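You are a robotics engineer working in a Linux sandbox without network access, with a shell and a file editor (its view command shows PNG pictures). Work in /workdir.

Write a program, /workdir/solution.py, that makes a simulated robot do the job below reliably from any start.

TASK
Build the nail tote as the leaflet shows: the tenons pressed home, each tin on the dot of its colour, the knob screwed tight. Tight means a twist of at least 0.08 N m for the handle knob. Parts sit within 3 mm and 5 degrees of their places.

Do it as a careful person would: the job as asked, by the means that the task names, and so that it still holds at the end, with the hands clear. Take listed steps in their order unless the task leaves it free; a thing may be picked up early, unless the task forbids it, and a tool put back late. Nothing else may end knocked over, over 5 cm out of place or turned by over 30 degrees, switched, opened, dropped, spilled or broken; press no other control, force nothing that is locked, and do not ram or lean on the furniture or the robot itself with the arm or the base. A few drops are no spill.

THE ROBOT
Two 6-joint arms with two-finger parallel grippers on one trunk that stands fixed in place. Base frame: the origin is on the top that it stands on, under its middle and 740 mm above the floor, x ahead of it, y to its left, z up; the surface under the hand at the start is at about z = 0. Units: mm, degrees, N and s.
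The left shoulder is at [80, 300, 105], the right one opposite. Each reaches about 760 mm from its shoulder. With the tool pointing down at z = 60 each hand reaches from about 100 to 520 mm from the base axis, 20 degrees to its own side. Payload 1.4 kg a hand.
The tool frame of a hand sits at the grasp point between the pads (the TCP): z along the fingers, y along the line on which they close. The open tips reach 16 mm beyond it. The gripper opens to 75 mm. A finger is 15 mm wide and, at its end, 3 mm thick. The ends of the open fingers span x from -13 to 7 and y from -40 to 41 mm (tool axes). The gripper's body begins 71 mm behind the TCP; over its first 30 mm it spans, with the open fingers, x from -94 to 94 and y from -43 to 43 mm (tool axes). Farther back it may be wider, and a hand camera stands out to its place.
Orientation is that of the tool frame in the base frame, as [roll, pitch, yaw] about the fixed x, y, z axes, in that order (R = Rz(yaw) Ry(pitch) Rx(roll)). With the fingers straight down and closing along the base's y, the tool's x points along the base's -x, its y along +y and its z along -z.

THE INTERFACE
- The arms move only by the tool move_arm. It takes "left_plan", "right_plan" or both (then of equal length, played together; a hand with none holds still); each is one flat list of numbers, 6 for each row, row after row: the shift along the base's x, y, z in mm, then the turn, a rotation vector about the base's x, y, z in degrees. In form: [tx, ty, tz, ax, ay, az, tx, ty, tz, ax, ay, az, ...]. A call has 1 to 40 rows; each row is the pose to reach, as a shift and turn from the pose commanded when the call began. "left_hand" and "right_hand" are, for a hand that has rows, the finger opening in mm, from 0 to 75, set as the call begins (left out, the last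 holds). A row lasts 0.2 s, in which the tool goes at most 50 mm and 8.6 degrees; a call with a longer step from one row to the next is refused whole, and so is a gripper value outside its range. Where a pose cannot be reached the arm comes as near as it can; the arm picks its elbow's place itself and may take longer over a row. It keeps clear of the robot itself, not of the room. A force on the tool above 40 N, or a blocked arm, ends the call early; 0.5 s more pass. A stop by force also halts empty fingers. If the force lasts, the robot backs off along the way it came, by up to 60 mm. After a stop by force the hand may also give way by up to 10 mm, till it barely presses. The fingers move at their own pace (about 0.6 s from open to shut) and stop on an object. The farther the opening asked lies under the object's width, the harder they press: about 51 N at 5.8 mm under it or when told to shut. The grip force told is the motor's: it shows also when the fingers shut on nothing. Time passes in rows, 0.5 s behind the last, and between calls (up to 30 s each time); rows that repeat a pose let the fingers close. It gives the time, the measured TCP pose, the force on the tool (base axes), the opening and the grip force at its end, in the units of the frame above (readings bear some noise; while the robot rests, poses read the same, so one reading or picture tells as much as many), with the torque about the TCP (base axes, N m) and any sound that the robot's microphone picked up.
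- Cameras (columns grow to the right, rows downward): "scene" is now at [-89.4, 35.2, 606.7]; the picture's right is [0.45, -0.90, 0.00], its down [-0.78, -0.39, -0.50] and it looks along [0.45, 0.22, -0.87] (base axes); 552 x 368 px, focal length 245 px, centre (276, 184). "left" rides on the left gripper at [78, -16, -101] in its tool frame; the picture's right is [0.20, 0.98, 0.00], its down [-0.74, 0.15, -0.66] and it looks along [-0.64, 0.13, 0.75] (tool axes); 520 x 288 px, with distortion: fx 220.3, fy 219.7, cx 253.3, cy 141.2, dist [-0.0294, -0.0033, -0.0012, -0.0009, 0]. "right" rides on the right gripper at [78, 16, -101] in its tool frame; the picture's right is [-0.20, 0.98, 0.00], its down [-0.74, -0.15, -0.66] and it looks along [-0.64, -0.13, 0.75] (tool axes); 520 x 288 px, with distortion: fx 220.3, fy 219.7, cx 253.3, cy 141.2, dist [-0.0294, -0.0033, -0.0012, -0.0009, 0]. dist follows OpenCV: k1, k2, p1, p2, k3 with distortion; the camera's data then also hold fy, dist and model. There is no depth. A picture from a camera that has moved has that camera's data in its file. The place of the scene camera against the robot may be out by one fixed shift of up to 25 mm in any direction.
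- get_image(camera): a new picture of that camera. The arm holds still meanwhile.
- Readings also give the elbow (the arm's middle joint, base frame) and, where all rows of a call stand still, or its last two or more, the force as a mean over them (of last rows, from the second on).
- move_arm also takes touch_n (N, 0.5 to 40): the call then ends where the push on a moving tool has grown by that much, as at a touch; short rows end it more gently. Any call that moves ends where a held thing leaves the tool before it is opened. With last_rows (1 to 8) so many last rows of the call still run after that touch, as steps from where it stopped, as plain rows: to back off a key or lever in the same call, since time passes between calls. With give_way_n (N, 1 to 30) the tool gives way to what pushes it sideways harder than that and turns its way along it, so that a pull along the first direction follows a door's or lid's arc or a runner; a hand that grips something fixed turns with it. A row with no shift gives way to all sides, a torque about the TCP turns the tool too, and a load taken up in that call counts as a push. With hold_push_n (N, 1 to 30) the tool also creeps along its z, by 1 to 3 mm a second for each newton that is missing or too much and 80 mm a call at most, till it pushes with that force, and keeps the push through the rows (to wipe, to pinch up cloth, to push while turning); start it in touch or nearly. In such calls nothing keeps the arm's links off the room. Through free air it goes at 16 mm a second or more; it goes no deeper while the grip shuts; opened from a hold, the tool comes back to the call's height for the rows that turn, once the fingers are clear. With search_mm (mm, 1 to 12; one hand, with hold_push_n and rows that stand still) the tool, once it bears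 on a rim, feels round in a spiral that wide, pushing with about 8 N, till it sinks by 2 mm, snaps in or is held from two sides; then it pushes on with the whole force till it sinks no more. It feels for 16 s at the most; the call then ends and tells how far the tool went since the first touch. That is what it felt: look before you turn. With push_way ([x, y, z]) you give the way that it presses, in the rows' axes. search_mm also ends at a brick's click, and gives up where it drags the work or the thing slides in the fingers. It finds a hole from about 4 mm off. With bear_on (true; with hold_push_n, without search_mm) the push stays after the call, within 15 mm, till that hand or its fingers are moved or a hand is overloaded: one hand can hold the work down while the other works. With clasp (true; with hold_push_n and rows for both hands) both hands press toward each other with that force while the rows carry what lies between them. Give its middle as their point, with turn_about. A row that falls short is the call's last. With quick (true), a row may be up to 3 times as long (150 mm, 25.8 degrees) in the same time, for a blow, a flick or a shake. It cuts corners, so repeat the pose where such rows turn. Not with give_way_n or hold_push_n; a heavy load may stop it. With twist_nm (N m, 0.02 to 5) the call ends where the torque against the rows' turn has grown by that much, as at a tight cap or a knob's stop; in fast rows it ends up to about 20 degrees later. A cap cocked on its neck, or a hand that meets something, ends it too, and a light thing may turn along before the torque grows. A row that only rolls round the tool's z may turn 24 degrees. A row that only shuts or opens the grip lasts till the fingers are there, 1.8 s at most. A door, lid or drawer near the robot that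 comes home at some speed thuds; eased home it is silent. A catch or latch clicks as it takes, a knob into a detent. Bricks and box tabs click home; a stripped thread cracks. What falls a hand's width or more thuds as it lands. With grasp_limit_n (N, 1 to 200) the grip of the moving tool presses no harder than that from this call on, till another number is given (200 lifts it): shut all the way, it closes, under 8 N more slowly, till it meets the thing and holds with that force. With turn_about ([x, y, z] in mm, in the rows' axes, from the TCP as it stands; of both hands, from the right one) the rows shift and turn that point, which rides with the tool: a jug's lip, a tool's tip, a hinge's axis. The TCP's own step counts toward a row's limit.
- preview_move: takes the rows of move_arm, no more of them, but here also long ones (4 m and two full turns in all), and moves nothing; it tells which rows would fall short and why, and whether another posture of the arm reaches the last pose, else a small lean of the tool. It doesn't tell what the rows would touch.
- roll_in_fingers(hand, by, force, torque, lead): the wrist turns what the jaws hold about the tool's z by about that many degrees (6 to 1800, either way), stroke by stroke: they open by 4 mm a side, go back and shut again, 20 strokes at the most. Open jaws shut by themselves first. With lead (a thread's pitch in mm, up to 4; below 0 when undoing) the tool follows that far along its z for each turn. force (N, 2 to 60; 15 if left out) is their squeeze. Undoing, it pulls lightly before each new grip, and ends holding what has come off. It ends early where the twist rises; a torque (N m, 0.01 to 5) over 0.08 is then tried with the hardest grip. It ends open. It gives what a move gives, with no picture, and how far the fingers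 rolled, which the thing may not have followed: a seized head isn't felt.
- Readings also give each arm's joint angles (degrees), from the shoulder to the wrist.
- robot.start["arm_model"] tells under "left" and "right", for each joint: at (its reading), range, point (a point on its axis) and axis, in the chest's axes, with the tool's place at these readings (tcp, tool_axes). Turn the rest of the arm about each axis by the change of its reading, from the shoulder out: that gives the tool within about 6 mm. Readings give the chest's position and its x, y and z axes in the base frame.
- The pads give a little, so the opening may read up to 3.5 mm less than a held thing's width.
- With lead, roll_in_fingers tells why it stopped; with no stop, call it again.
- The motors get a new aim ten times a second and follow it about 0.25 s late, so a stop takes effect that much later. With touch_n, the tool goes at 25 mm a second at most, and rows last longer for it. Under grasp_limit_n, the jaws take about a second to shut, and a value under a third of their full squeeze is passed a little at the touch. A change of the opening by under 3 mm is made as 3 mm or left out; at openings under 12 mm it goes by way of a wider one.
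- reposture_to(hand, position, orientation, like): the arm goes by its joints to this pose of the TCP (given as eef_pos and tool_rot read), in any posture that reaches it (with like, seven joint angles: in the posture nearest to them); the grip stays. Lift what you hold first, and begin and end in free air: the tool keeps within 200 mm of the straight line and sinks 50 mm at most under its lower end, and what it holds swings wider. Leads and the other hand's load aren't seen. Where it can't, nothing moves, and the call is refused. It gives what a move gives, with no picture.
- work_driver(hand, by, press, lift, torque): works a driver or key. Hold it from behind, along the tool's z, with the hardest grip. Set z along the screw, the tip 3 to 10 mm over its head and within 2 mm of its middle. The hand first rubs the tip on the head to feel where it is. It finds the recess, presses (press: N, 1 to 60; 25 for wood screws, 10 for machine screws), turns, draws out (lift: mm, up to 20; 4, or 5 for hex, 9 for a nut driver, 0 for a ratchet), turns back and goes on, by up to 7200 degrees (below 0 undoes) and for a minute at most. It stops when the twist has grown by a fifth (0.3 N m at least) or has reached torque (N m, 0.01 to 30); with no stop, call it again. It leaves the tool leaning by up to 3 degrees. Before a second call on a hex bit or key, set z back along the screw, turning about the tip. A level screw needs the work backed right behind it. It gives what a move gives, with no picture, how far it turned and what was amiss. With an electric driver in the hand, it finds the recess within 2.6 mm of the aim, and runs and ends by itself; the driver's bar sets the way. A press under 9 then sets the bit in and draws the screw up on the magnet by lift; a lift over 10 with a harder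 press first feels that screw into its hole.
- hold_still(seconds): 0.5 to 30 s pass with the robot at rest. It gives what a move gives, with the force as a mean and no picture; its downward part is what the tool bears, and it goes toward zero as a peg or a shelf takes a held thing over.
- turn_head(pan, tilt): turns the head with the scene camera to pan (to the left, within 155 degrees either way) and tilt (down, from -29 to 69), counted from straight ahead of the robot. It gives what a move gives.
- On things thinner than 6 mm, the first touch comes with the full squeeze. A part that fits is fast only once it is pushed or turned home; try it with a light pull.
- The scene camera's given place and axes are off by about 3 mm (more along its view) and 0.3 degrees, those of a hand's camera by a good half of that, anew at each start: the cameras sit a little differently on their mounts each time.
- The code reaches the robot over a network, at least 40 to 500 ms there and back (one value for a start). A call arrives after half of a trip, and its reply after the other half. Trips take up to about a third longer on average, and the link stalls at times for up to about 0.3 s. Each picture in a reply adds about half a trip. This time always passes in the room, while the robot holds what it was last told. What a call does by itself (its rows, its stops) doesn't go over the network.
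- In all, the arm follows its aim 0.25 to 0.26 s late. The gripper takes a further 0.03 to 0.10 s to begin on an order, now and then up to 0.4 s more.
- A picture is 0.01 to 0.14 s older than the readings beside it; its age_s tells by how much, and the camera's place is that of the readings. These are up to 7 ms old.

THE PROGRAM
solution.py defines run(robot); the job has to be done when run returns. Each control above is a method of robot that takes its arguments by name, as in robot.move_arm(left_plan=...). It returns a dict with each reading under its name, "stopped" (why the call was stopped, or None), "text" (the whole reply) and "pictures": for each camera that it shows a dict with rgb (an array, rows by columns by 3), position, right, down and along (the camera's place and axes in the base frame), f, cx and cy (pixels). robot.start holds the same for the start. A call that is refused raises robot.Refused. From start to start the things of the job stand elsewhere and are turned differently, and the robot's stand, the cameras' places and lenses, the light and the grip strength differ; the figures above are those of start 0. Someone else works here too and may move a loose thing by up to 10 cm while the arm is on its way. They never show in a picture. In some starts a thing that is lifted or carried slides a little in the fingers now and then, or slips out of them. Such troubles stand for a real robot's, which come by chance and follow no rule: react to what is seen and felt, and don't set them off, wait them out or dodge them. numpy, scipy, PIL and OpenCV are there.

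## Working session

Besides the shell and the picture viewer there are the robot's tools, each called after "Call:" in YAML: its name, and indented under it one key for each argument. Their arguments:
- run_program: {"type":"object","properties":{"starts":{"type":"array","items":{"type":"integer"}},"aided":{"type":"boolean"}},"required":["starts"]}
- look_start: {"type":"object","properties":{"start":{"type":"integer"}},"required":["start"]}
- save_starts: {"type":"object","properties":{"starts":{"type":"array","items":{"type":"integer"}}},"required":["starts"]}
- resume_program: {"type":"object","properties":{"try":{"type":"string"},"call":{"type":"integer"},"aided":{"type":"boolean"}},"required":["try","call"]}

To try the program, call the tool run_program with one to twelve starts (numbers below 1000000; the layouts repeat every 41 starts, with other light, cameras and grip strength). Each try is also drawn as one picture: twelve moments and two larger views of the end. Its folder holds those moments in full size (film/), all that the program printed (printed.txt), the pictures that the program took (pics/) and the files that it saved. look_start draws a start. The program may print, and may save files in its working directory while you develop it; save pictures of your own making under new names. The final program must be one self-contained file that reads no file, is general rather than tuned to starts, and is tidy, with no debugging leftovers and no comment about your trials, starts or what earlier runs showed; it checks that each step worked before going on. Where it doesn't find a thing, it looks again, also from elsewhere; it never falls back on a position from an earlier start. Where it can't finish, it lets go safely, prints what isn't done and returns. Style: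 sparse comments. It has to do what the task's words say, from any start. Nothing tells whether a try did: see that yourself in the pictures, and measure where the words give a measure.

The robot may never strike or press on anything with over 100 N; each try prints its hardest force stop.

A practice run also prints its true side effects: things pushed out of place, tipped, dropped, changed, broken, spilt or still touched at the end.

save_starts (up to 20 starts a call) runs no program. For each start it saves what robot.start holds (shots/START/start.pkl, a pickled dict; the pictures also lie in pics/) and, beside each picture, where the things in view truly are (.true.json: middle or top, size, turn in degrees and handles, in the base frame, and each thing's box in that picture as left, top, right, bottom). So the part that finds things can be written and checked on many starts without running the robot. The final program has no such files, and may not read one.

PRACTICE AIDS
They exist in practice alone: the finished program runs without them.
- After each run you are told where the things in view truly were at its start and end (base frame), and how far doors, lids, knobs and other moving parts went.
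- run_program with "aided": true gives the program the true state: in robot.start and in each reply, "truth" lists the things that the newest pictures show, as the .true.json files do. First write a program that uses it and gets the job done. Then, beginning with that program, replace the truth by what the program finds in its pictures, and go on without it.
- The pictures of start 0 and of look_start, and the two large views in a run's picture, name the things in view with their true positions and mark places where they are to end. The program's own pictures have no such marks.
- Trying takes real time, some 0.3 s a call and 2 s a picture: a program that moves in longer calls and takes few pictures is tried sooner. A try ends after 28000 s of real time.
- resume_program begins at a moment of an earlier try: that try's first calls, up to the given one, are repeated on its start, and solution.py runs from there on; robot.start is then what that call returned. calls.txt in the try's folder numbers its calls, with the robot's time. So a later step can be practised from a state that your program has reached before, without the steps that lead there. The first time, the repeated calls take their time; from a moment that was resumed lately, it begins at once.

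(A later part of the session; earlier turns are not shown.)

```bash
cd /workdir/dev; cat src/f_rig.py src/g_find.py
```

```text
# ---------------------------------------------------------------- moving the arms

class Trouble(Exception):
    """A step did not work."""


class Blocked(Trouble):
    """An arm finds no free way."""


class Lost(Trouble):
    """A thing is not where it was thought to be."""

    def __init__(self, name):
        super().__init__(f"the {name} is not where it was")
        self.name = name


class Dropped(Lost):
    """A thing has left the fingers."""


class Arm:
    """One arm's readings and its command. The joints stick: each trails its command by a band that grows with load."""

    STIFFNESS = np.array([80, 80, 80, 10, 10, 10]) * 1000 * np.radians(1) ** 2

    def __init__(self, side):
        self.side, self.command, self.friction = side, None, np.ones(6)

    def read(self, reply, weight):
        roll, pitch, yaw = reply[self.side + "_tool_rot"]
        self.pose = pose(Rz(yaw) @ Ry(pitch) @ Rx(roll), reply[self.side + "_eef_pos"])
        self.q = ik(self.side, self.pose)
        self.opening = float(reply[self.side + "_gripper_width"])
        self.force, self.torque = (np.array(reply[f"{self.side}_ft_{k}"], float) for k in ("force", "torque"))
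        self.bias = weight * jacobian(self.side, self.q)[2] / self.STIFFNESS
        if self.command is None:
            self.command = self.pose

    @property
    def aim(self):
        return ik(self.side, self.command)

    @property
    def lag(self):
        return self.aim - self.q - self.bias

    def band(self, q):
        return self.friction * ([0.45, 0.32, 0.42, 0.83, 0.85, 0.95] + abs(burden(self.side, q)) * [0, 0.13, 0.13, 0.4, 0.5, 0])

    def lead(self, path):
        """Joint commands that draw the joints along this path in spite of their friction."""
        at, aim, out = self.q.copy(), self.aim, []
        for q in path:
            moves = abs(q - at) > 0.1
            aim = np.where(moves, q + self.bias + self.band(q) * np.sign(q - at), aim)
            at = np.where(moves, q, at)
            out.append(aim)
        return out

    def learn(self, way):
        """Adapts to the lag of the joints that have just been moving the given way."""
        miss = np.clip(self.lag * way / self.band(self.q) - 1, -0.6, 0.6) * abs(way)
        self.friction = np.clip(self.friction + 0.07 * miss, 0.6, 1.6)


class Rig:
    """The robot as the job uses it: poses are true ones, as far as the filter knows them."""

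    def __init__(self, robot):
        self.robot, self.world = robot, World()
        self.arms = {side: Arm(side) for side in SIGN}
        self.take(robot.start)

    def take(self, reply):
        self.reply = reply
        for side, arm in self.arms.items():
            arm.read(reply, WEIGHT.get(self.world.kind.get(self.world.load(side)), 0.2))
            self.world.arm_moved(side, arm.q, arm.lag, arm.opening)
        return reply

    def view(self, camera, picture=None, masked=True):
        view = View(camera, picture or self.robot.get_image(camera=camera)["pictures"][camera])
        if camera in SIGN and camera not in self.world.mount:
            self.world.mount[camera] = inv(self.arms[camera].pose) @ view.read
        if masked:
            back = inv(self.world.eye(view))
            for side in SIGN:
                for hull in gripper_hulls(self.arms[side].opening):
                    view.mask(apply(back @ self.world.where(side), hull))
                if side != camera:
                    for ball in Room.arm_balls(self.world, side):
                        if ball[3] > 10:
                            view.mask(apply(back, ball[:3]) + np.c_[circle(ball[3], n=10), np.zeros(10)])
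        return view

    def send(self, side, aims, opening=None, **options):
        """Plays joint commands as rows, 40 to a call. Returns the last reply."""
        arm, poses = self.arms[side], []
        last = arm.command
        for q in aims:
            T = fk(side, np.clip(q, LIMITS[:, 0] + 0.7, LIMITS[:, 1] - 0.7))
            step = offset(inv(last) @ T)
            n = int(max(norm(step[:3]) / 46, norm(step[3:]) / 8)) + 1
            poses += [blend(last, T, (k + 1) / n) for k in range(n)]
            last = T
        for first in range(0, len(poses), 40):
            chunk, start = poses[first:first + 40], arm.command
            rows = [np.r_[T[:3, 3] - start[:3, 3], vrot(T[:3, :3] @ start[:3, :3].T)] for T in chunk]
            call = {side + "_plan": [float(v) for v in np.ravel(rows)], **options}
            if self.crowded(side, chunk[-1]):
                r = self.robot.preview_move(**{side + "_plan": call[side + "_plan"]})
                if "other arm" in r["text"]:
                    print("  !! preview", r["text"][:200])
                    raise Blocked("the arms would meet")
            if opening is not None:
                call[side + "_hand"] = float(opening)
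            reply = self.take(self.robot.move_arm(**call))
            arm.command, stop, load = chunk[-1], reply["stopped"], self.world.load(side)
            if stop or "out of reach" in reply["text"]:
                self.anchor(side)
            if load and arm.opening < 2.5:
                raise Dropped(load)
            if "out of reach" in reply["text"]:
                self.world.shunned[side].append(ik(side, chunk[-1]))
                raise Blocked(f"the {side} arm fell short")
            if stop and "torque grew" not in stop:
                raise Trouble(stop)
        return reply

    def crowded(self, side, T):
        other = Room.arm_balls(self.world, OTHER[side])
        points, radii = Room.balls(side, self.world.base(side), hand_balls(side, 75), ik(side, T))
        return (norm(points[:, None] - other[:, :3]) - radii[:, None] - other[:, 3]).min() < 70

    def anchor(self, side):
        """Sets the arm's command afresh where it stands."""
        self.arms[side].command = self.arms[side].pose
        with contextlib.suppress(self.robot.Refused):
            self.take(self.robot.reposture_to(hand=side, position=list(self.reply[side + "_eef_pos"]),
                                              orientation=list(self.reply[side + "_tool_rot"]),
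                                              like=list(self.reply[side + "_joint angles"])))

    def reading_for(self, side, T):
        arm, world = self.arms[side], self.world
        back = inv(world.base(side))
        q = arm.q + ik(side, back @ T) - ik(side, back @ world.where(side))
        return q - sag(side, q) + sag(side, arm.q)

    def follow(self, side, path, opening=None, **options):
        arm = self.arms[side]
        before = ([arm.q] + list(path))[max(0, len(path) - 3)]
        reply = self.send(side, arm.lead(path), opening, **options)
        arm.learn(np.sign(path[-1] - before) * (abs(path[-1] - before) > 0.5))
        return reply

    @staticmethod
    def easing(rows):
        """Shares of the way, row by row, for a move that starts and ends gently."""
        n = int(np.ceil(rows)) + (2 if rows > 1 else 0)
        speed = np.minimum(np.minimum(np.arange(n) + 1, n - np.arange(n) - 0.5) / 2.2, 1)
        return np.cumsum(speed) / speed.sum()

    def line(self, side, T, pace=25.0, opening=None, **options):
        """Takes the tool to pose T; the hand, or what it holds, goes straight."""
        load = self.world.load(side)
        held = self.world.value[load] if load else np.eye(4)
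        start = self.world.where(side)
        step = offset(inv(start) @ T)
        shares = self.easing(max(norm(step[:3]) / pace, norm(step[3:]) / (pace / 5), 0.1))
        path = [self.reading_for(side, blend(start @ held, T @ held, t) @ inv(held)) for t in shares]
        return self.follow(side, path, opening, **options)

    def go(self, side, T, opening=None, without=(), pace=36.0):
        """Takes the tool to pose T, round whatever is in the way."""
        width = max(opening or 0, self.arms[side].opening)
        room, alone = Room(self.world, side, width, without), Room(self.world, side, width, (OTHER[side], *without))
        start, goal = room.joints(self.world.where(side)), room.joints(T)
        if slack(goal) < 0 or room.gaps(goal[None])[0] < min(alone.gaps(goal[None])[0], 12):
            raise Blocked(f"the {side} arm cannot stand there")
        path, spare = room.route(start, goal)
        if spare < -5:
            raise Blocked(f"the {side} arm finds no way")
        tools = fk(side, path)
        steps = np.array([offset(inv(a) @ b) for a, b in zip(tools, tools[1:])])
        rows = np.r_[0, np.cumsum(np.maximum(norm(steps[:, :3]), 5.5 * norm(steps[:, 3:])) / pace + 1e-4)]
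        timed = np.array([np.interp(self.easing(rows[-1]) * rows[-1], rows, q) for q in path.T]).T
        self.follow(side, [self.reading_for(side, room.base @ fk(side, q)) for q in timed], opening)

    def lever(self, side, point):
        """The Jacobian for a point that rides with the tool."""
        arm = self.arms[side]
        J = jacobian(side, arm.q)
        J[:3] += np.radians(np.cross(J[3:].T, arm.pose[:3, :3] @ point)).T
        return J

    def press(self, side, force, point=(0, 0, 0), rows=4):
        """Builds up a force at a point of the tool, by letting each joint's command run ahead."""
        arm = self.arms[side]
        lag = self.lever(side, point)[:3].T @ force / Arm.STIFFNESS
        goal = arm.q + arm.bias + lag + arm.band(arm.q) * np.tanh(lag)
        return self.send(side, [arm.aim + (goal - arm.aim) * min(1, (k + 1) / rows) for k in range(rows + 1)])

    def guide(self, side, poses, forces, point):
        """Takes the tool through poses, row by row, while a point of it pushes with the given forces."""
        J = self.lever(side, point)[:3]
        aims = self.arms[side].lead([self.reading_for(side, T) for T in poses])
        return self.send(side, [aim + J.T @ force / Arm.STIFFNESS for aim, force in zip(aims, forces)])

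    def relax(self, side):
        arm = self.arms[side]
        self.send(side, [arm.aim + (arm.q + arm.bias - arm.aim) * t for t in (0.5, 1)])

    def miss(self, side, T, point=(0, 0, 0)):
        """How far a point of the tool, and the tool's turn, are from where they would be at pose T."""
        now = self.world.where(side)
        return np.r_[apply(T, point) - apply(now, point), vrot(T[:3, :3] @ now[:3, :3].T)]

    def settle(self, side, T, within=0.7, point=(0, 0, 0), weights=(1, 1, 0.4, 1, 1, 1), tries=5):
        """Closes the last millimetre, with as few joints as will do."""
        arm, weights = self.arms[side], np.array(weights, float)
        for _ in range(tries):
            miss = self.miss(side, T, point) * weights
            if norm(miss) < within:
                return True
            J = self.lever(side, point) * weights[:, None]
            best = (np.inf, None)
            for free in itertools.product((False, True), repeat=6):
                free = np.array(free)
                step = np.zeros(6)
                step[free] = np.linalg.lstsq(J[:, free], miss, rcond=None)[0]
                cost = norm(J @ step - miss) ** 2 + (0.13 * norm(J.T[free])) @ (0.13 * norm(J.T[free]))
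                best = min(best, (cost, step), key=lambda b: b[0])
            step, band = best[1], arm.band(arm.q)
            way = np.sign(step)
            lag = arm.lag * way
            ahead = np.where(lag > 0.3 * band, np.maximum(lag, 0.7 * lag + 0.3 * band), band) + 0.85 * abs(step)
            ahead += World.PLAY * (1 - np.tanh(3 * lag))
            self.send(side, [np.where(step == 0, arm.aim, arm.q + arm.bias + way * ahead)] * 2)
        return norm(self.miss(side, T, point) * weights) < within

    def grip(self, side, opening, **options):
        self.send(side, [self.arms[side].aim] * 4, opening, **options)
        return self.arms[side].opening


# ---------------------------------------------------------------- finding things

# Red, green and blue as shares of the bare table's, which takes out the light's colour and strength.
PAINT = {"red": (1.12, 0.49, 0.57), "yellow": (1.33, 1.25, 0.52), "blue": (0.39, 0.67, 1.28),
         "orange": (1.31, 0.86, 0.54), "white": (1.39, 1.58, 1.98), "black": (0.37, 0.41, 0.54),
         "knob": (1.08, 0.52, 0.63), "green": (0.26, 0.42, 0.41), "wood": (1.15, 1.15, 1.15), "slot": (0.5, 0.5, 0.5)}


def shade(ratio):
    return np.log(ratio) @ np.array([[0.14, 1, 0.5], [0.14, -1, 0.5], [0.14, 0, -1]], np.float32)


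class Survey:
    """A picture spread out on level planes over the table, as if seen from straight above."""

    STEP = 2.5
    GRID = np.stack(np.meshgrid(np.arange(-120, 720, STEP), np.arange(-480, 520, STEP), indexing="ij"), -1)

    def __init__(self, world, view):
        self.world, self.view, self.eye = world, view, world.eye(view)
        self.bare = 1.0
        colours, seen = self.level(0)
        middle = seen & (abs(self.GRID - [220, -30]) < [230, 300]).all(-1)
        self.bare = np.median(colours[middle], 0) if middle.any() else np.full(3, 150, np.float32)

    def level(self, height):
        P = apply(inv(self.eye), np.dstack([self.GRID, np.full(self.GRID.shape[:2], height)]))
        uv = self.view.pixel(P)
        seen = (self.view.sample(self.view.free, uv) > 0) & (P[..., 2] > 30) & (norm(P) < 4 * (self.eye[2, 3] - height))
        return (self.view.sample(self.view.rgb, uv).astype(np.float32) + 8) / self.bare, seen

    @staticmethod
    def likeness(colours, name):
        """From 0 to 1: how like a paint each colour is, with or without gloss on it."""
        paints = [shade(PAINT[name] + gloss * np.array(PAINT["white"])) for gloss in (0, 0.07, 0.15, 0.24)]
        return np.exp(-np.min([np.square(shade(colours) - paint).sum(-1) for paint in paints], 0) / 0.07)

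    def stencil(self, size, yaw, *patches):
        """A square of the plane with these outlines, turned by yaw, filled with their values."""
        n = int(size / 2 / self.STEP)
        image = np.zeros((2 * n + 1, 2 * n + 1, np.size(patches[0][1])), np.float32)
        for loop, value in patches:
            corners = (loop @ Rz(yaw)[:2, :2].T / self.STEP + n)[:, ::-1]
            cv2.fillPoly(image, [np.round(corners * 16).astype(np.int32)], np.atleast_1d(value).tolist(), shift=4)
        return image

    def best(self, scores, yaws, height):
        k, *cell = np.unravel_index(np.argmax(scores), np.shape(scores))
        return pose(Rz(yaws[k]), [*self.GRID[tuple(cell)], height]), scores[k][tuple(cell)]

    def floor(self):
        """The best place for the floor's pattern of dots and slots, and how well it matches."""
        colours, seen = self.level(FLOOR_TOP)
        image = (shade(colours) * seen[..., None]).astype(np.float32)
        image = (image - cv2.GaussianBlur(image, (0, 0), 6)) * seen[..., None]
        marks = [(circle(11, *at), shade(PAINT[name])) for name, at in DOTS.items()]
        marks += [(slot, shade(PAINT["slot"])) for slot in SLOTS]
        yaws, scores = np.arange(-180, 180, 5), []
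        for yaw in yaws:
            inside = self.stencil(260, yaw, (rectangle(225, 120), 1))
            pattern = cv2.GaussianBlur(self.stencil(260, yaw, *marks), (0, 0), 1.2)
            pattern = (pattern - cv2.GaussianBlur(pattern, (0, 0), 6)) * inside
            match = sum(cv2.filter2D(image[..., k], -1, pattern[..., k]) for k in range(3))
            energy = cv2.filter2D(np.square(image).sum(-1), -1, inside)
            scores.append(match / np.sqrt((np.maximum(energy, 0) + 5) * np.square(pattern).sum()))
        return self.best(scores, yaws, FLOOR_TOP)

    def racks(self):
        """The best place for the two green sides in their rack, and how well it matches."""
        colours, seen = self.level(44)
        green = (self.likeness(colours, "green") * seen).astype(np.float32)
        yaws, scores = np.arange(-20, 21, 4), []
        for yaw in yaws:
            pattern = self.stencil(340, yaw, (rectangle(110, 270, 46), -1), (rectangle(76, 230, 46), 1))
            scores.append(cv2.filter2D(green, -1, pattern) / (pattern > 0).sum())
        return self.best(scores, yaws, 0)

    def shows(self, name):
        """Whether the top of a tin or of the knob has its colour where it is thought to be."""
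        radius, height = (9, 16) if name == "knob" else (15, TIN_HEIGHT)
        top = np.c_[np.r_[circle(radius, n=12), circle(radius / 2, n=6)], np.full(18, height)]
        uv = self.view.pixel(apply(inv(self.eye) @ self.world.where(name), top))
        uv = uv[self.view.sample(self.view.free, uv) > 0]
        if len(uv): print("  shows", name, len(uv), self.likeness((self.view.sample(self.view.rgb, uv) + 8.0) / self.bare, name).mean().round(2))
        return len(uv) < 4 or self.likeness((self.view.sample(self.view.rgb, uv) + 8.0) / self.bare, name).mean() > 0.2

    def round_thing(self, name):
        """The best place for a tin's lid or the knob: a disc of its colour, in the open, with an edge all round."""
        radius, height = (14, 12) if name == "knob" else (TIN_RADIUS, TIN_HEIGHT)
        colours, seen = self.level(height)
        disc = self.stencil(60, 0, (circle(radius - 5), 1))
        score = cv2.filter2D((self.likeness(colours, name) * seen).astype(np.float32), -1, disc / disc.sum())
        rim = []
        for way in circle(1, n=16):
            inner, outer = (np.roll(shade(colours), tuple(-np.round(way * r / self.STEP).astype(int)), (0, 1))
                            for r in (radius - 5, radius + 4))
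            rim.append(np.minimum(norm(inner - outer) / 0.25, 1))
        score *= np.mean(rim, 0) ** 2
        solids = [(solid, inv(T)) for other, solid, T in self.world.solids() if other != name]
        while score.max() > 0.1:
            T, match = self.best([score], [0], 0)
            top = T[None, :3, 3] + [0, 0, height]
            if not any(solid.hides(apply(back, self.eye[:3, 3]), apply(back, top))[0]
                       or solid.distance(apply(back, top * [1, 1, 0.5]))[0] < radius - 8 for solid, back in solids):
                return T, match
            score[norm(self.GRID - T[:2, 3]) < 10] = 0
        return np.eye(4), 0.0
```

```bash
cd /workdir/dev; cat src/h_hands.py
```

```text
# ---------------------------------------------------------------- looking, picking up and putting down

TIPS = (0, 0, 16)
STILL, HALF_TURNS, TURNS = (pose(Rz(np.arange(0, 360, step))) for step in (360, 180, 15))


def raised(T, height):
    return shift(0, 0, height) @ T


class Grasp:
    """A tool pose in a thing's frame, the room beside each finger on taking and leaving, and the rise that frees them."""

    def __init__(self, R, at, width, room, rise, cost=0.0):
        self.G, self.width, self.rise, self.cost = pose(R, at), width, rise, cost
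        self.openings = tuple(min(width + 2 * gap, 75) for gap in room)

    def out(self, T, share=1.0):
        way = unit(UP - T[..., :3, 2])
        return pose(T[..., :3, :3], T[..., :3, 3] + way * share * self.rise / np.maximum(way[..., 2:], 0.7))


def round_grasps(kind, tilts=(0, 10, 20, 30, 42, -10, -20)):
    """Fingertips on the top of a tin or on the foot of the knob."""
    out = []
    for tilt in tilts:
        R, sunk = down(0, tilt), 7 * np.cos(np.radians(tilt)) + 6 * abs(np.sin(np.radians(tilt)))
        at = UP * (sunk + (43.5 if kind == "tin" else 3)) - R @ [-1.5, 0, 9]
        out.append(Grasp(R, at, 40 if kind == "tin" else 28, (11, 4.5), 30, abs(tilt) / 15))
    return out


class Plan:
    """Which hand takes a thing how, and which of the thing's like poses it has at the pick and at the goal."""

    def __init__(self, score, side=None, grasp=None, turn_from=None, turn_to=None):
        self.score, self.side, self.grasp, self.turn_from, self.turn_to = score, side, grasp, turn_from, turn_to


class Hands:
    def __init__(self, robot):
        self.rig = Rig(robot)
        self.world, self.plans = self.rig.world, {}

    def look(self, camera, *loose):
        """Takes a picture and fits to it the tote, the racked and held things, and these loose ones."""
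        world = self.world
        names = [name for name in world.kind if world.parent[name] or name in ("floor", *loose)]
        surprises = [name for name in names if world.parent[name] in (None, *SIGN)]
        self.view = self.rig.view(camera)
        return world.observe(self.view, names, surprises)

    def spot(self, view, names):
        """Looks for these things anywhere in a picture. Returns those that it has not found."""
        world, survey, missing = self.world, Survey(self.world, view), []
        for name in names:
            if name == "floor":
                T, match = survey.floor()
                if match > 0.45:
                    world.put(name, T, [12, 12, 0.1, 0.1, 0.1, 3], kind=name)
            elif name == "racks":
                T, match = survey.racks()
                if match > 0.35:
                    world.put(name, T, [12, 12, 0.1, 0.05, 0.05, 3])
                    for part, place in RACKED.items():
                        world.put(part, place, [1, 0.7, 0.3, 1.5, 0.1, 0.4], name, part.split()[0])
            else:
                T, match = survey.round_thing(name)
                if match > 0.55:
                    world.put(name, T, [10, 10, 0.1, 0.1, 0.1, 0], kind="tin" if name in DOTS else name)
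            if match <= {"floor": 0.45, "racks": 0.35}.get(name, 0.55):
                missing.append(name)
            else:
                r=world.observe(view, list(RACKED) if name == "racks" else [name])
        return missing

    def find(self, *names):
        """Finds things from the head, and then from the hands, with the arms out of the way."""
        for side in SIGN:
            self.park(side)
        for pan in (15, -25, 50):
            self.rig.take(self.rig.robot.turn_head(pan=pan, tilt=60))
            names = self.spot(self.rig.view("scene"), names)
            if not names:
                return
        for side, x, y in [(side, x, y * s) for x, y in ((150, 100), (400, 100), (330, 300)) for side, s in SIGN.items()]:
            self.watch(side, [[x, y, 30]], -30 * SIGN[side], 30, 260)
            names = self.spot(self.rig.view(side), names)
            self.park(side)
            if not names:
                return
        raise Trouble("cannot find " + ", ".join(names))

    def park(self, side):
        if self.world.load(side):
            raise Blocked(f"the {side} hand is busy")
        if norm(self.rig.miss(side, PARKED[side])) > 30:
            self.rig.go(side, PARKED[side])

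    def go(self, side, T, **options):
        try:
            self.rig.go(side, T, **options)
        except Blocked:
            self.park(OTHER[side])
            self.rig.go(side, T, **options)

    def make_way(self, side, T):
        """Parks the other arm if it would stand too near the tool pose T."""
        if self.rig.crowded(side, T):
            self.park(OTHER[side])

    def viewpoint(self, side, keys, yaw, tilt, distance, berth):
        world = self.world
        room, mount = Room(world, side, 75, berth=berth), world.mount[side]
        ray = mount[:3, :3] @ unit(np.array([0, -0.3, 1]))
        balls, solids, best = Room.arm_balls(world, OTHER[side]), world.solids(), (np.inf, None)
        options = itertools.product(range(-90, 91, 15), range(-45, 31, 15), (1, 1.25, 1.55, 1.9))
        for cost, turn, lean, scale in sorted((abs(a) / 20 + abs(b) / 15 + 4 * (c - 1), a, b, c) for a, b, c in options):
            if cost > best[0]:
                break
            R = down(yaw + turn, tilt + lean)
            eye = keys.mean(0) - R @ ray * distance * scale
            T = pose(R, eye - R @ mount[:3, 3])
            if room.ease(T) > 14:
                way = unit(keys - eye)
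                hidden = (norm(np.cross(way[:, None], balls[:, :3] - eye)) < balls[:, 3]).any(1)
                for _, solid, frame in solids:
                    hidden |= solid.hides(apply(inv(frame), eye), apply(inv(frame), keys - 12 * way))
                best = min(best, (cost + 10 * hidden.mean(), T), key=lambda b: b[0])
        return best[1]

    def watch(self, side, keys, yaw, tilt=35, distance=200.0):
        """Brings a hand's camera to where it sees these points, as near to the given view as can be."""
        for berth in (28, 50, 80):
            T = self.viewpoint(side, np.array(keys, float), yaw, tilt, distance, berth)
            if T is not None:
                with contextlib.suppress(Blocked):
                    return self.rig.go(side, T, 75)

    def plan(self, name, grasps, turns_from, goal, turns_to, lift, sides=("right", "left")):
        """The best way to take a thing from where it is to the goal, lifting it by so much at both."""
        world, best = self.world, Plan(-np.inf)
        if world.parent[name] in SIGN:
            return self.plans[world.parent[name]]
        ends = list(zip((world.where(name) @ turns_from, goal @ turns_to), lift))
        for side in sides:
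            rooms = {opening: Room(world, side, opening, (name, OTHER[side]), False)
                     for opening in {opening for grasp in grasps for opening in grasp.openings}}
            for grasp in sorted(grasps, key=lambda g: g.cost):
                cost, found = grasp.cost + sides.index(side), []
                for (poses, height), opening in zip(ends, grasp.openings):
                    if min([12] + [ease.max() for ease in found]) - cost > best.score:
                        room, T = rooms[opening], poses @ grasp.G
                        ease = room.ease(T, grasp.out(T, 0.5), grasp.out(T), raised(T, height))
                        found.append(np.minimum(ease, 12) - abs(room.joints(T)[:, 5]) / 100)
                score = min(ease.max() for ease in found) - cost if len(found) == 2 else -np.inf
                if score > best.score:
                    best = Plan(score, side, grasp, turns_from[found[0].argmax()], turns_to[found[1].argmax()])
        return best

    def take(self, name, plan):
        """Brings the fingers round a thing, by sight, and shuts them."""
        world, rig, side, grasp = self.world, self.rig, plan.side, plan.grasp
        if plan.score < -3:
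            raise Blocked(f"no hand can get at the {name}")
        if world.parent[name] == side:
            return
        self.plans[side] = plan

        def tool(share=0.0):
            return grasp.out(world.where(name) @ plan.turn_from @ grasp.G, share)

        self.go(side, tool(1.2), opening=grasp.openings[0])
        for _ in range(4):
            self.look(side, name)
            if name in PAINT and not Survey(world, self.view).shows(name):
                raise Lost(name)
            rig.line(side, tool(0.75), 8)
            self.look(side, name)
            rig.settle(side, tool(0.75), 1.0, TIPS, (1, 1, 0.2, 0.5, 0.5, 0.5), 3)
            a = rig.miss(side, tool(), TIPS)
            rig.line(side, tool(), 8)
            b = rig.miss(side, tool(), TIPS)
            rig.settle(side, tool(), 1.5, TIPS, (1, 1, 1, 0.3, 0.3, 0.3), 2)
            print("  pick", name, side, a[:3], b[:3], rig.miss(side, tool(), TIPS)[:3])
            if rig.miss(side, tool(), TIPS)[2] > -4:
                break
            rig.line(side, tool(1.2), 10)
        else:
            raise Trouble(f"the fingers do not get round the {name}")
        if not -4 < rig.grip(side, 0) - grasp.width < 2.5:
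            self.release(plan.side)
            raise Lost(name)
        error = offset(inv(world.where(side)) @ tool())
        world.put(name, nudge(error * [1, 0, 1, 0, 1, 0]) @ inv(grasp.G), np.zeros(6), side)
        world.doubt_in_hand(name, [0.8, 0.25, 0.8, 0.4, 0.8, 0.4])

    def pick(self, name, plan, lift):
        self.take(name, plan)
        self.rig.line(plan.side, raised(self.world.where(plan.side), lift), 14)

    def release(self, side):
        rig, plan = self.rig, self.plans[side]
        rig.relax(side)
        rig.grip(side, plan.grasp.openings[1])
        rig.line(side, plan.grasp.out(self.world.where(side)), 14)

    def put_down(self, name, plan, goal, lift):
        """Sets a held thing down on the table."""
        world, rig, side = self.world, self.rig, plan.side

        def tool(height):
            return raised(goal @ plan.turn_to, height) @ inv(world.value[name])

        self.go(side, tool(lift))
        self.look(side)
        rig.line(side, tool(5), 14)
        rig.line(side, tool(-2), 4)
        rig.relax(side)
        T = world.where(name)
        world.put(name, pose(Rz(heading(T[:, 0])), [*T[:2, 3], goal[2, 3]]), [2, 2, 0.1, 0.1, 0.1, 1])
        self.release(plan.side)
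        self.look(side, name)

    def free_spots(self, name, reserved):
        """Places on the table for a tin or the knob, clear of all things and of the reserved floor pose."""
        room = Room(self.world, "left", without=(name, "right"))
        spots = np.array([[x, y, 10] for x in range(60, 501, 20) for y in range(-320, 321, 20)], float)
        spare = np.minimum(room.spare(spots), SHAPES["floor"].distance(apply(inv(reserved), spots)) - 10)
        cost = norm(spots[:, :2] - [240, -150]) - 4 * np.minimum(spare, 80)
        return [shift(*spots[k, :2], 0) for k in np.argsort(cost) if spare[k] > 42]

    def move_aside(self, name, reserved, then=None):
        """Takes a tin or the knob to a free spot; with then, to one from which that finds a plan."""
        world, start = self.world, self.world.value[name]
        for spot in self.free_spots(name, reserved)[:120:3]:
            plan = self.plan(name, round_grasps(world.kind[name]), TURNS, spot, TURNS, (65, 65))
            world.value[name] = spot
            good = plan.score > 0 and (then is None or then().score > 0)
            world.value[name] = start
            if good:
                self.pick(name, plan, 65)
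                return self.put_down(name, plan, spot, 65)
        raise Trouble(f"there is no way to move the {name}")
```

```bash
cd /workdir/dev; cat src/i_job.py src/j_handle.py
```

```text
# ---------------------------------------------------------------- the job

SEATS = {"cross 1": pose(Rz(90), [-CROSS_X, 0, 0]), "cross 2": pose(Rz(90), [CROSS_X, 0, 0]),
         "end 1": pose(Rz(90), [END_X, 0, 0]), "end 2": pose(Rz(90), [-END_X, 0, 0]),
         "long": np.eye(4), "side 1": shift(0, SIDE_Y, 0), "side 2": shift(0, -SIDE_Y, 0)}
MOUTH = {"cross": 12, "end": 12, "long": 40, "side": 40}
THICK = {"cross": 8, "end": 12, "long": 8, "side": 8}
LOWEST = {"cross": 0, "end": 0, "long": 13, "side": 0}


def panel_grasps(kind):
    height, rise = {"cross": (35, 31), "end": (130, 48)}.get(kind, (39, 27))
    places = {"cross": (-20, 20, -40, 40, 46), "end": (0,), "long": (-50, -55, -60), "side": (-12, -6, 0, 8, -55, -70)}
    return [Grasp(down(0, tilt), [x, 0, height], THICK[kind], (6.5, 6.5), rise, abs(tilt) / 12 + abs(x) / 20)
            for x in places[kind] for tilt in (0, 8, 15, 22, 30, 40, -8, -15)]


class Job(Hands):
    def loose(self):
        return [name for name in (*DOTS, "knob") if self.world.parent[name] is None]

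    def work_place(self):
        """A pose for the floor that both arms work well at, clear of the racks and of as many tins as can be."""
        world, floor = self.world, SHAPES["floor"]
        room = Room(world, "left", without=("right", "floor", *self.loose()))
        places = [pose(Rz(-90), [x, y, FLOOR_TOP]) for x in range(225, 271, 5) for y in range(45, 101, 5)]
        return min(places, key=lambda T: 30 * max(0, 22 - room.spare(apply(T, floor.bulk)).min())
                   + 25 * len(self.in_the_way(T)) + norm(T[:2, 3] - [250, 70]))

    def in_the_way(self, T):
        floor = SHAPES["floor"]
        return [name for name in self.loose() if floor.distance(apply(inv(T), self.world.where(name)[:3, 3])) < 42]

    def set_floor(self):
        world, place = self.world, self.work_place()
        for name in self.in_the_way(place):
            self.move_aside(name, place)
        grasps = [Grasp(down(yaw, tilt), [0, 0, 7 + tilt / 8], 54, (2.5, 2.5), 20, tilt / 5)
                  for yaw in (90, 270) for tilt in (0, 10, 20)]
        plan = self.plan("floor", grasps, STILL, place, STILL, (75, 75))
        self.pick("floor", plan, 75)
        self.put_down("floor", plan, place, 75)

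    def plan_tin(self, name):
        goal = self.world.where("floor") @ shift(*DOTS[name], 0)
        return self.plan(name, round_grasps("tin"), TURNS, goal, TURNS, (65, 68))

    def set_tin(self, name):
        world, rig = self.world, self.rig
        if self.plan_tin(name).score < 0:
            self.move_aside(name, world.where("floor"), lambda: self.plan_tin(name))
        plan = self.plan_tin(name)
        side, seat = plan.side, shift(*DOTS[name], 0) @ plan.turn_to
        print("  tin", side, round(plan.score, 1), plan.grasp.cost * 15)
        self.pick(name, plan, 65)
        self.go(side, self.tool_for(name, raised(seat, 68)))
        self.look(side)
        foot = world.value[name][:3, 3]
        rig.settle(side, self.tool_for(name, raised(seat, 62)), 1.5, foot, (1, 1, 0.1, 0.5, 0.5, 0.1), 3)
        rig.line(side, self.tool_for(name, raised(seat, 6)), 10)
        self.look(side)
        rig.line(side, self.tool_for(name, raised(seat, 1.5)), 4)
        for _ in range(4):
            self.look(side)
            foot = world.value[name][:3, 3]
            if rig.settle(side, self.tool_for(name, raised(seat, 1.5)), 1.0, foot, (1, 1, 0.35, 0.3, 0.3, 0.02), 3):
                break
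        b = offset(inv(seat) @ self.in_tote(name))
        world.put(name, shift(*self.in_tote(name)[:2, 3], 0), [1.2, 1.2, 0.1, 0.1, 0.1, 0], "floor")
        self.release(side)
        self.look(side)
        print("  set", b, world.value[name][:2, 3] - DOTS[name])
        if self.off_dot(name) > 2.2:
            raise Trouble(f"the {name} tin is off its dot")

    def off_dot(self, name):
        return norm(self.in_tote(name)[:2, 3] - DOTS[name])

    def plan_panel(self, name):
        kind = self.world.kind[name]
        goal = raised(self.world.where("floor") @ SEATS[name], LOWEST[kind])
        return self.plan(name, panel_grasps(kind), HALF_TURNS, goal, HALF_TURNS,
                         (30, MOUTH[kind] + 12 - LOWEST[kind]), ("left", "right"))

    def tool_for(self, name, T):
        """The tool pose that brings a held thing to a pose in the tote's frame."""
        return self.world.where("floor") @ T @ inv(self.world.value[name])

    def in_tote(self, name):
        return inv(self.world.where("floor")) @ self.world.where(name)

    def look_both(self, side):
        self.look(side)
        self.look(OTHER[side])

    def fit_panel(self, name):
        world, rig = self.world, self.rig
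        kind, plan = world.kind[name], self.plan_panel(name)
        side, seat, mouth = plan.side, SEATS[name] @ plan.turn_to, MOUTH[kind]
        self.pick(name, plan, 30)
        self.go(side, self.tool_for(name, raised(seat, mouth + 22) @ pose(Rz(35 * (kind == "long")))))
        keys = apply(world.where("floor") @ seat, [[x, 0, mouth - 8] for x in (-60, -30, 0, 30, 60)])
        self.watch(OTHER[side], keys, (75 if mouth < 20 else 45) * SIGN[side])
        world.unsettle(name, 1.0)
        self.look_both(side)
        if not (self.enter_tenon if mouth < 20 else self.enter_notches)(name, side, seat):
            raise Trouble(f"the {name} does not go in")
        world.put(name, seat, [0.2, 0.2, 0.8, 0.4, 0.4, 0.3], "floor")
        self.release(plan.side)
        world.unsettle("floor", 1.5)
        self.look_both(side)

    def enter_tenon(self, name, side, seat):
        """Dips one corner of the tenon into the slot, pushes it into the slot's corner and rights the panel."""
        world, rig, half = self.world, self.rig, THICK[self.world.kind[name]] / 2
        room = Room(world, side, without=(name, "floor"), loaded=False)

        def tipped(signs, along, across, height, nod, lean):
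            corner = np.array([30, half, -12]) * signs
            T = pose(Ry(nod * signs[0]) @ Rx(-lean * signs[1]), np.array([30 - along, half - across, height]) * signs)
            return self.tool_for(name, seat @ T @ shift(*-corner))

        inset = 1 + 0.45 * half
        stages = [(0, (4, inset, 4, 6, 8), (0, 0, 0)), (3, (4, inset, -0.8, 6, 8), (0, 0, -2)),
                  (3, (4, 0, -2, 6, 8), (0, 2.6, -2)), (4, (4, 0, -2.5, 6, 0), (0, 1, -1)),
                  (3, (0, 0, -3, 6, 0), (1.3, 0, -0.5)), (5, (0, 0, -8, 0, 0), (1.3, 0, -3)),
                  (3, (0, 0, -11, 0, 0), (0, 0, -4))]
        grip = inv(world.value[name])[0, 3]
        corners = sorted((-min(room.ease(tipped((a, b, 1), *stages[0][1])), 8) - a * grip / 30, (a, b, 1))
                         for a in (1, -1) for b in (1, -1))
        corners = [signs for cost, signs in corners if cost < 0] or [corners[0][1]]
        for _, signs in zip(range(7), itertools.cycle(corners)):
            corner = np.array([30, half, -12]) * signs
            rig.line(side, tipped(signs, 4, inset, 7, 6, 8), 12)
            self.look_both(side)
            tip = apply(world.value[name], corner)
            rig.settle(side, tipped(signs, *stages[0][1]), 1.3, tip, (0.7, 0.7, 0.5, 0.5, 0.5, 1), 3)
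            axes, log = (world.where("floor") @ seat)[:3, :3] * signs, []
            for k, ((_, a, push_a), (rows, b, push_b)) in enumerate(zip(stages, stages[1:])):
                shares = (np.arange(rows) + 1)[:, None] / rows
                rig.guide(side, [tipped(signs, *v) for v in a + shares * np.subtract(b, a)],
                          (push_a + shares * np.subtract(push_b, push_a)) @ axes.T, tip)
                depth = -apply(self.in_tote(name), corner)[2]
                log.append(depth)
                if k == 2 and depth < 1.0:
                    break
            rig.relax(side)
            print("  tenon", signs, np.array(log), offset(inv(seat) @ self.in_tote(name)))
            if self.in_tote(name)[2, 3] < 5.5:
                return True
            rig.line(side, raised(world.where(side), 8 + max(depth, 0)), 8)
            world.unsettle("floor", 1.5)
            world.unsettle(name, 1.0)
        return False

    def enter_notches(self, name, side, seat):
        """Lowers a board into its notches; where it is held up, it is set right again and wriggled."""
        world, rig, lowest = self.world, self.rig, LOWEST[self.world.kind[name]]
        hover = 44
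        for attempt in range(7):
            rig.line(side, self.tool_for(name, raised(seat, hover)), 10)
            self.look_both(side)
            middle = world.value[name][:3, 3]
            rig.settle(side, self.tool_for(name, raised(seat, hover)), 0.8, middle, (1, 1, 0.2, 0.5, 0.5, 1.5), 4)
            log = [offset(inv(seat) @ self.in_tote(name))]
            for goal in (33, 13, -2):
                if max(goal, lowest - 2) < hover - 4:
                    rig.line(side, self.tool_for(name, raised(seat, max(goal, lowest - 2))), 6)
                    if self.in_tote(name)[2, 3] > max(goal, lowest - 2) + 4:
                        break
            height = self.in_tote(name)[2, 3]
            print("  notch", log[0], offset(inv(seat) @ self.in_tote(name)))
            if height < lowest + 3.5:
                return True
            hover = height + 4
            world.unsettle("floor", 0.7)
            world.unsettle(name, 1.0)
        return False

    def press_home(self, name):
        """Presses on the middle of a panel's top edge until its tenon snaps."""
        world, rig, tall = self.world, self.rig, self.world.kind[name] == "end"
        opening = 6 if tall else 24
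        grasps = [Grasp(down(yaw, tilt), UP * (154 if tall else 40) - 16 * down(yaw, tilt)[:, 2], opening, (0, 0),
                        14, tilt / 10) for yaw in (range(0, 360, 15) if tall else (90, 270)) for tilt in (0, 10, 20, 30)]
        plan = self.plan(name, grasps, STILL, world.where(name), STILL, (14, 14), ("left", "right"))
        side = plan.side
        self.go(side, raised(world.where(name) @ plan.grasp.G, 15), opening=opening)
        self.look(side)
        T = world.where(name) @ plan.grasp.G
        rig.settle(side, raised(T, 15), 1.2, (0, 0, 16), tries=3)
        rig.line(side, raised(T, -3), 8)
        for force in (12, 17, 22, 27):
            snapped = "snap" in rig.press(side, -force * UP, (0, 0, 16), 3)["text"]
            if snapped:
                break
        rig.relax(side)
        rig.line(side, raised(T, 15), 12)
        print("  press", name, force, snapped)
        return snapped


# ---------------------------------------------------------------- the handle

ROD_TIP, STUD_TIP, ROD_HALFWAY, ROD_HOME = 103.0, 113.0, -84.0, 1.0
ROLL_FROM, ROLL_TO = -15, 105
LEANS = pose(Rx(np.arange(-36, 37, 12)))


def rod_grasps(*places):
    """Fingers across the rod, at places given as (x, yaw), the best first."""
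    return [Grasp(down(yaw, tilt), [x, 0, 0] - down(yaw, tilt) @ [-1.5, 0, 6], 16, (8, 8), 28, 2 * k + abs(tilt) / 15)
            for k, (x, yaw) in enumerate(places) for tilt in (0, 10, 20, 30, -10)]


class Handle(Job):
    def rod_at(self, plan, tip, roll=0.0):
        """The tool pose that holds the rod level with the end of its shaft at this point of the tote."""
        return self.tool_for("rod", pose(Rx(roll), tip) @ shift(-ROD_TIP, 0, 0) @ plan.turn_to)

    def rod_tip(self):
        return apply(self.in_tote("rod"), [ROD_TIP, 0, 0])

    def feed_rod(self, plan, x, pace=8):
        self.rig.line(plan.side, self.rod_at(plan, [x, 0, ROD_Z]), pace)
        self.world.doubt("floor", [2, 0.7, 0, 0, 0, 0.3])
        self.world.unsettle("rod", 0.7)
        self.look_both(plan.side)
        return self.rod_tip()[0]

    def wriggle_rod(self, plan, face):
        """Leans the rod's end lightly on the rim of the hole, and circles and rolls it until it slips in."""
        rig, side, aim = self.rig, plan.side, np.array([face + 4, 0, ROD_Z])
        tip, push = apply(self.world.value["rod"], [ROD_TIP, 0, 0]), 1.5 * self.world.where("floor")[:3, 0]
        rig.settle(side, self.rod_at(plan, aim - [7, 0, 0]), 0.8, tip, (1, 0.25, 1, 0.4, 0.4, 0.4), 3)
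        log = [self.rod_tip() - [face, 0, ROD_Z]]
        shares = (0.25, 0.5, 0.75, 1)
        rig.guide(side, [self.rod_at(plan, aim - [7 * (1 - t), 0, 0]) for t in shares], np.outer(shares, push), tip)
        for turns in np.arange(1, 31).reshape(3, 10) / 10:
            log.append(self.rod_tip() - [face, 0, ROD_Z])
            if self.rod_tip()[0] > face + 5.5:
                break
            poses = [self.rod_at(plan, aim + Rx(360 * t)[1] * 1.7 * t, 9 * np.sin(2 * np.pi * t)) for t in turns]
            rig.guide(side, poses, [push] * 10, tip)
        print("  wriggle", *log, self.rod_tip() - [face, 0, ROD_Z])

    def thread_rod(self, plan, face, stop):
        """Feeds the held rod through the hole that opens at x = face, until its middle is at stop."""
        side = plan.side
        self.feed_rod(plan, self.rod_tip()[0])
        self.make_way(side, self.rod_at(plan, [face - 20, 0, ROD_Z]))
        self.feed_rod(plan, face - 20)
        self.watch(OTHER[side], apply(self.world.where("floor"), [[face - k, 0, ROD_Z] for k in (15, 30, 60)]),
                   30 * SIGN[side], 40, 170)
        self.look_both(side)
        for attempt in range(9):
            for depth in (-14, -4)[attempt % 3 > 0:]:
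                self.feed_rod(plan, face + depth)
            self.wriggle_rod(plan, face)
            if self.rod_tip()[0] > face + 3.5 and self.feed_rod(plan, face + 13, 4) > face + 8:
                break
        else:
            raise Trouble("the rod does not go through its hole")
        self.make_way(side, self.rod_at(plan, [stop + ROD_TIP, 0, ROD_Z]))
        self.rig.line(side, self.rod_at(plan, [stop + ROD_TIP, 0, ROD_Z]), 10)
        print("  rod", offset(self.in_tote("rod")))

    def start_rod(self):
        world = self.world
        goal = world.where("floor") @ shift(ROD_HALFWAY, 0, ROD_Z)
        plan = self.plan("rod", rod_grasps((-36, 180), (-25, 180), (-90, 0)), LEANS, goal, LEANS, (40, 0), ("left",))
        print("  plan", plan.score, offset(plan.grasp.G), offset(plan.turn_from), offset(plan.turn_to))
        self.pick("rod", plan, 40)
        self.go(plan.side, self.rod_at(plan, [-END_X - 36, 0, ROD_Z]))
        self.thread_rod(plan, -END_X - 6, ROD_HALFWAY)
        world.put("rod", pose(Ry(2), [self.in_tote("rod")[0, 3], 0, ROD_Z]), [2, 1, 1, 0, 2.5, 2], "floor")
        self.release(plan.side)

    def finish_rod(self):
        world = self.world
        goal = world.where("floor") @ shift(ROD_HOME, 0, ROD_Z)
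        plan = self.plan("rod", rod_grasps((30, 0), (30, 180), (15, 0)), LEANS, goal, LEANS, (0, 0), ("left",))
        print("  plan", plan.score, offset(plan.grasp.G), offset(plan.turn_from), offset(plan.turn_to))
        self.take("rod", plan)
        self.thread_rod(plan, END_X - 6, ROD_HOME + 2)
        world.put("rod", shift(self.in_tote("rod")[0, 3], 0, ROD_Z - 0.4), [2, 0.3, 0.2, 0, 0.1, 0.1], "floor")
        self.release(plan.side)

    def knob_face(self):
        """The middle of the knob's flat face, in the right tool's frame."""
        held = self.world.load("right") == "knob"
        return (self.world.value["knob"] if held else inv(self.plans["right"].grasp.G))[:3, 3]

    def knob_at(self, gap, roll):
        """The right tool's pose with the knob's flat face this far from the rod's shoulder."""
        middle = pose(Ry(-90) @ Rz(roll + 180), [self.rod_tip()[0] + gap, 0, ROD_Z - 0.3])
        return self.world.where("floor") @ middle @ shift(*-self.knob_face())

    def knob_gap(self):
        return self.in_tote("knob")[0, 3] - self.rod_tip()[0]

    def plan_knob(self):
        here = self.world.where("knob")
        return self.plan("knob", round_grasps("knob", (0,)), TURNS, here, TURNS, (60, 60), ("right",))

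    def hold_rod(self):
        """The left hand keeps the rod from turning."""
        world = self.world
        grasps = rod_grasps((-62, 0), (-48, 180))
        self.take("rod", self.plan("rod", grasps, LEANS[2:5], world.where("rod"), STILL, (0, 0), ("left",)))

    def start_knob(self):
        """Sets the knob on the stud and turns it until a light pull no longer parts the two."""
        world, rig = self.world, self.rig
        if self.plan_knob().score < 0:
            self.move_aside("knob", world.where("floor"), self.plan_knob)
        self.pick("knob", self.plan_knob(), 60)
        self.look("right")
        self.go("right", self.knob_at(40, ROLL_TO))
        for roll in (ROLL_TO, 45, ROLL_FROM):
            rig.line("right", self.knob_at(40, roll), 35)
            self.look("right")
        rig.line("right", self.knob_at(20, ROLL_FROM), 10)
        if not world.load("left"):
            self.watch("left", apply(world.where("floor"), [[x, 0, ROD_Z] for x in (112, 124)]), -75, 40, 150)
            self.look_both("left")
        self.hold_rod()
        axis = world.where("floor")[:3, 0]
        rig.press("left", 3 * axis)
        self.look("left")
        hold = world.where("left")
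        for attempt in range(6):
            self.turn_knob_on(min(1.5 * attempt, 5), -(4 + attempt % 2) * axis)
            a = self.knob_gap()
            rig.line("left", shift(*-10 * axis) @ hold, 3)
            caught = self.knob_gap() < 12.5
            print("  knob", round(a, 1), round(self.knob_gap(), 1), rig.miss("left", hold)[:3])
            if not caught:
                rig.line("right", self.knob_at(30, ROLL_FROM), 30)
            rig.line("left", hold, 3)
            if caught:
                return
            rig.press("left", 3 * axis)
        raise Trouble("the knob does not catch its thread")

    def turn_knob_on(self, radius, push):
        """One stroke with the knob pushed onto the stud, circling by radius to find it."""
        rig = self.rig
        for gap in (20, 13):
            rig.line("right", self.knob_at(gap, ROLL_FROM), 6)
            self.look("right")
            face = self.knob_face()
            rig.settle("right", self.knob_at(gap, ROLL_FROM), 0.7, face, (1, 0.25, 1, 0.4, 0.05, 0.4), 4)
        rig.guide("right", [self.knob_at(gap, ROLL_FROM) for gap in (12, 11, 10, 9, 8)], np.outer((0, 0, 0.5, 1, 1), push), face)
        for t in np.linspace(0, 1, 31)[1:].reshape(3, 10):
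            circling = circle(radius, n=10) * np.sin(np.pi * np.minimum(1.5 * t, 1))[:, None]
            rolls = ROLL_FROM + (ROLL_TO - ROLL_FROM) * t
            rig.guide("right", [self.knob_at(8, roll) @ shift(*xy, 0) for roll, xy in zip(rolls, circling)], [push] * 10, face)

    def stroke(self, roll, opening, **options):
        rig, arm = self.rig, self.rig.arms["right"]
        start = heading((inv(self.knob_at(0, 0)) @ self.world.where("right"))[:, 0])
        path = [rig.reading_for("right", self.knob_at(0, start + (roll - start) * t)) for t in rig.easing(15)]
        return rig.send("right", [arm.aim] * 3 + arm.lead(path), opening, **options)

    def tighten_knob(self):
        """Screws the knob on, stroke by stroke, until both hands have felt the twist twice."""
        world, rig, arm = self.world, self.rig, self.rig.arms["right"]
        axis, tight = world.where("floor")[:3, 0], 0
        world.put("knob", pose(Ry(90), [END_X + 10, 0, ROD_Z]), [0.3, 0.3, 2, 0, 0, 0], "floor")
        for k in range(40):
            self.stroke(ROLL_FROM, 44)
            if k % 3 == 0:
                world.unsettle("floor", 0.7)
                self.look_both("right")
            rig.settle("right", self.knob_at(0, ROLL_FROM), 1.5, self.knob_face(), (1, 0.5, 1, 0.4, 0.05, 0.4), 2)
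            stopped = self.stroke(ROLL_TO, 0, twist_nm=0.2)["stopped"]
            if arm.opening < 20:
                raise Dropped("knob")
            twist = (arm.torque - rig.arms["left"].torque) @ axis / 2
            print("  stroke", k, round(twist, 2), bool(stopped), arm.opening)
            tight = tight + 1 if stopped or twist > 0.13 else 0
            if tight == 2:
                break
        rig.relax("right")
        rig.grip("right", 44)
        rig.line("right", world.where("right") @ shift(0, 0, -40), 14)
        world.put("rod", shift(0, 0, ROD_Z - 0.4), [1, 0.3, 0.2, 0, 0.1, 0.1], "floor")
        self.release("left")
        if tight < 2:
            raise Trouble("the knob does not get tight")
```

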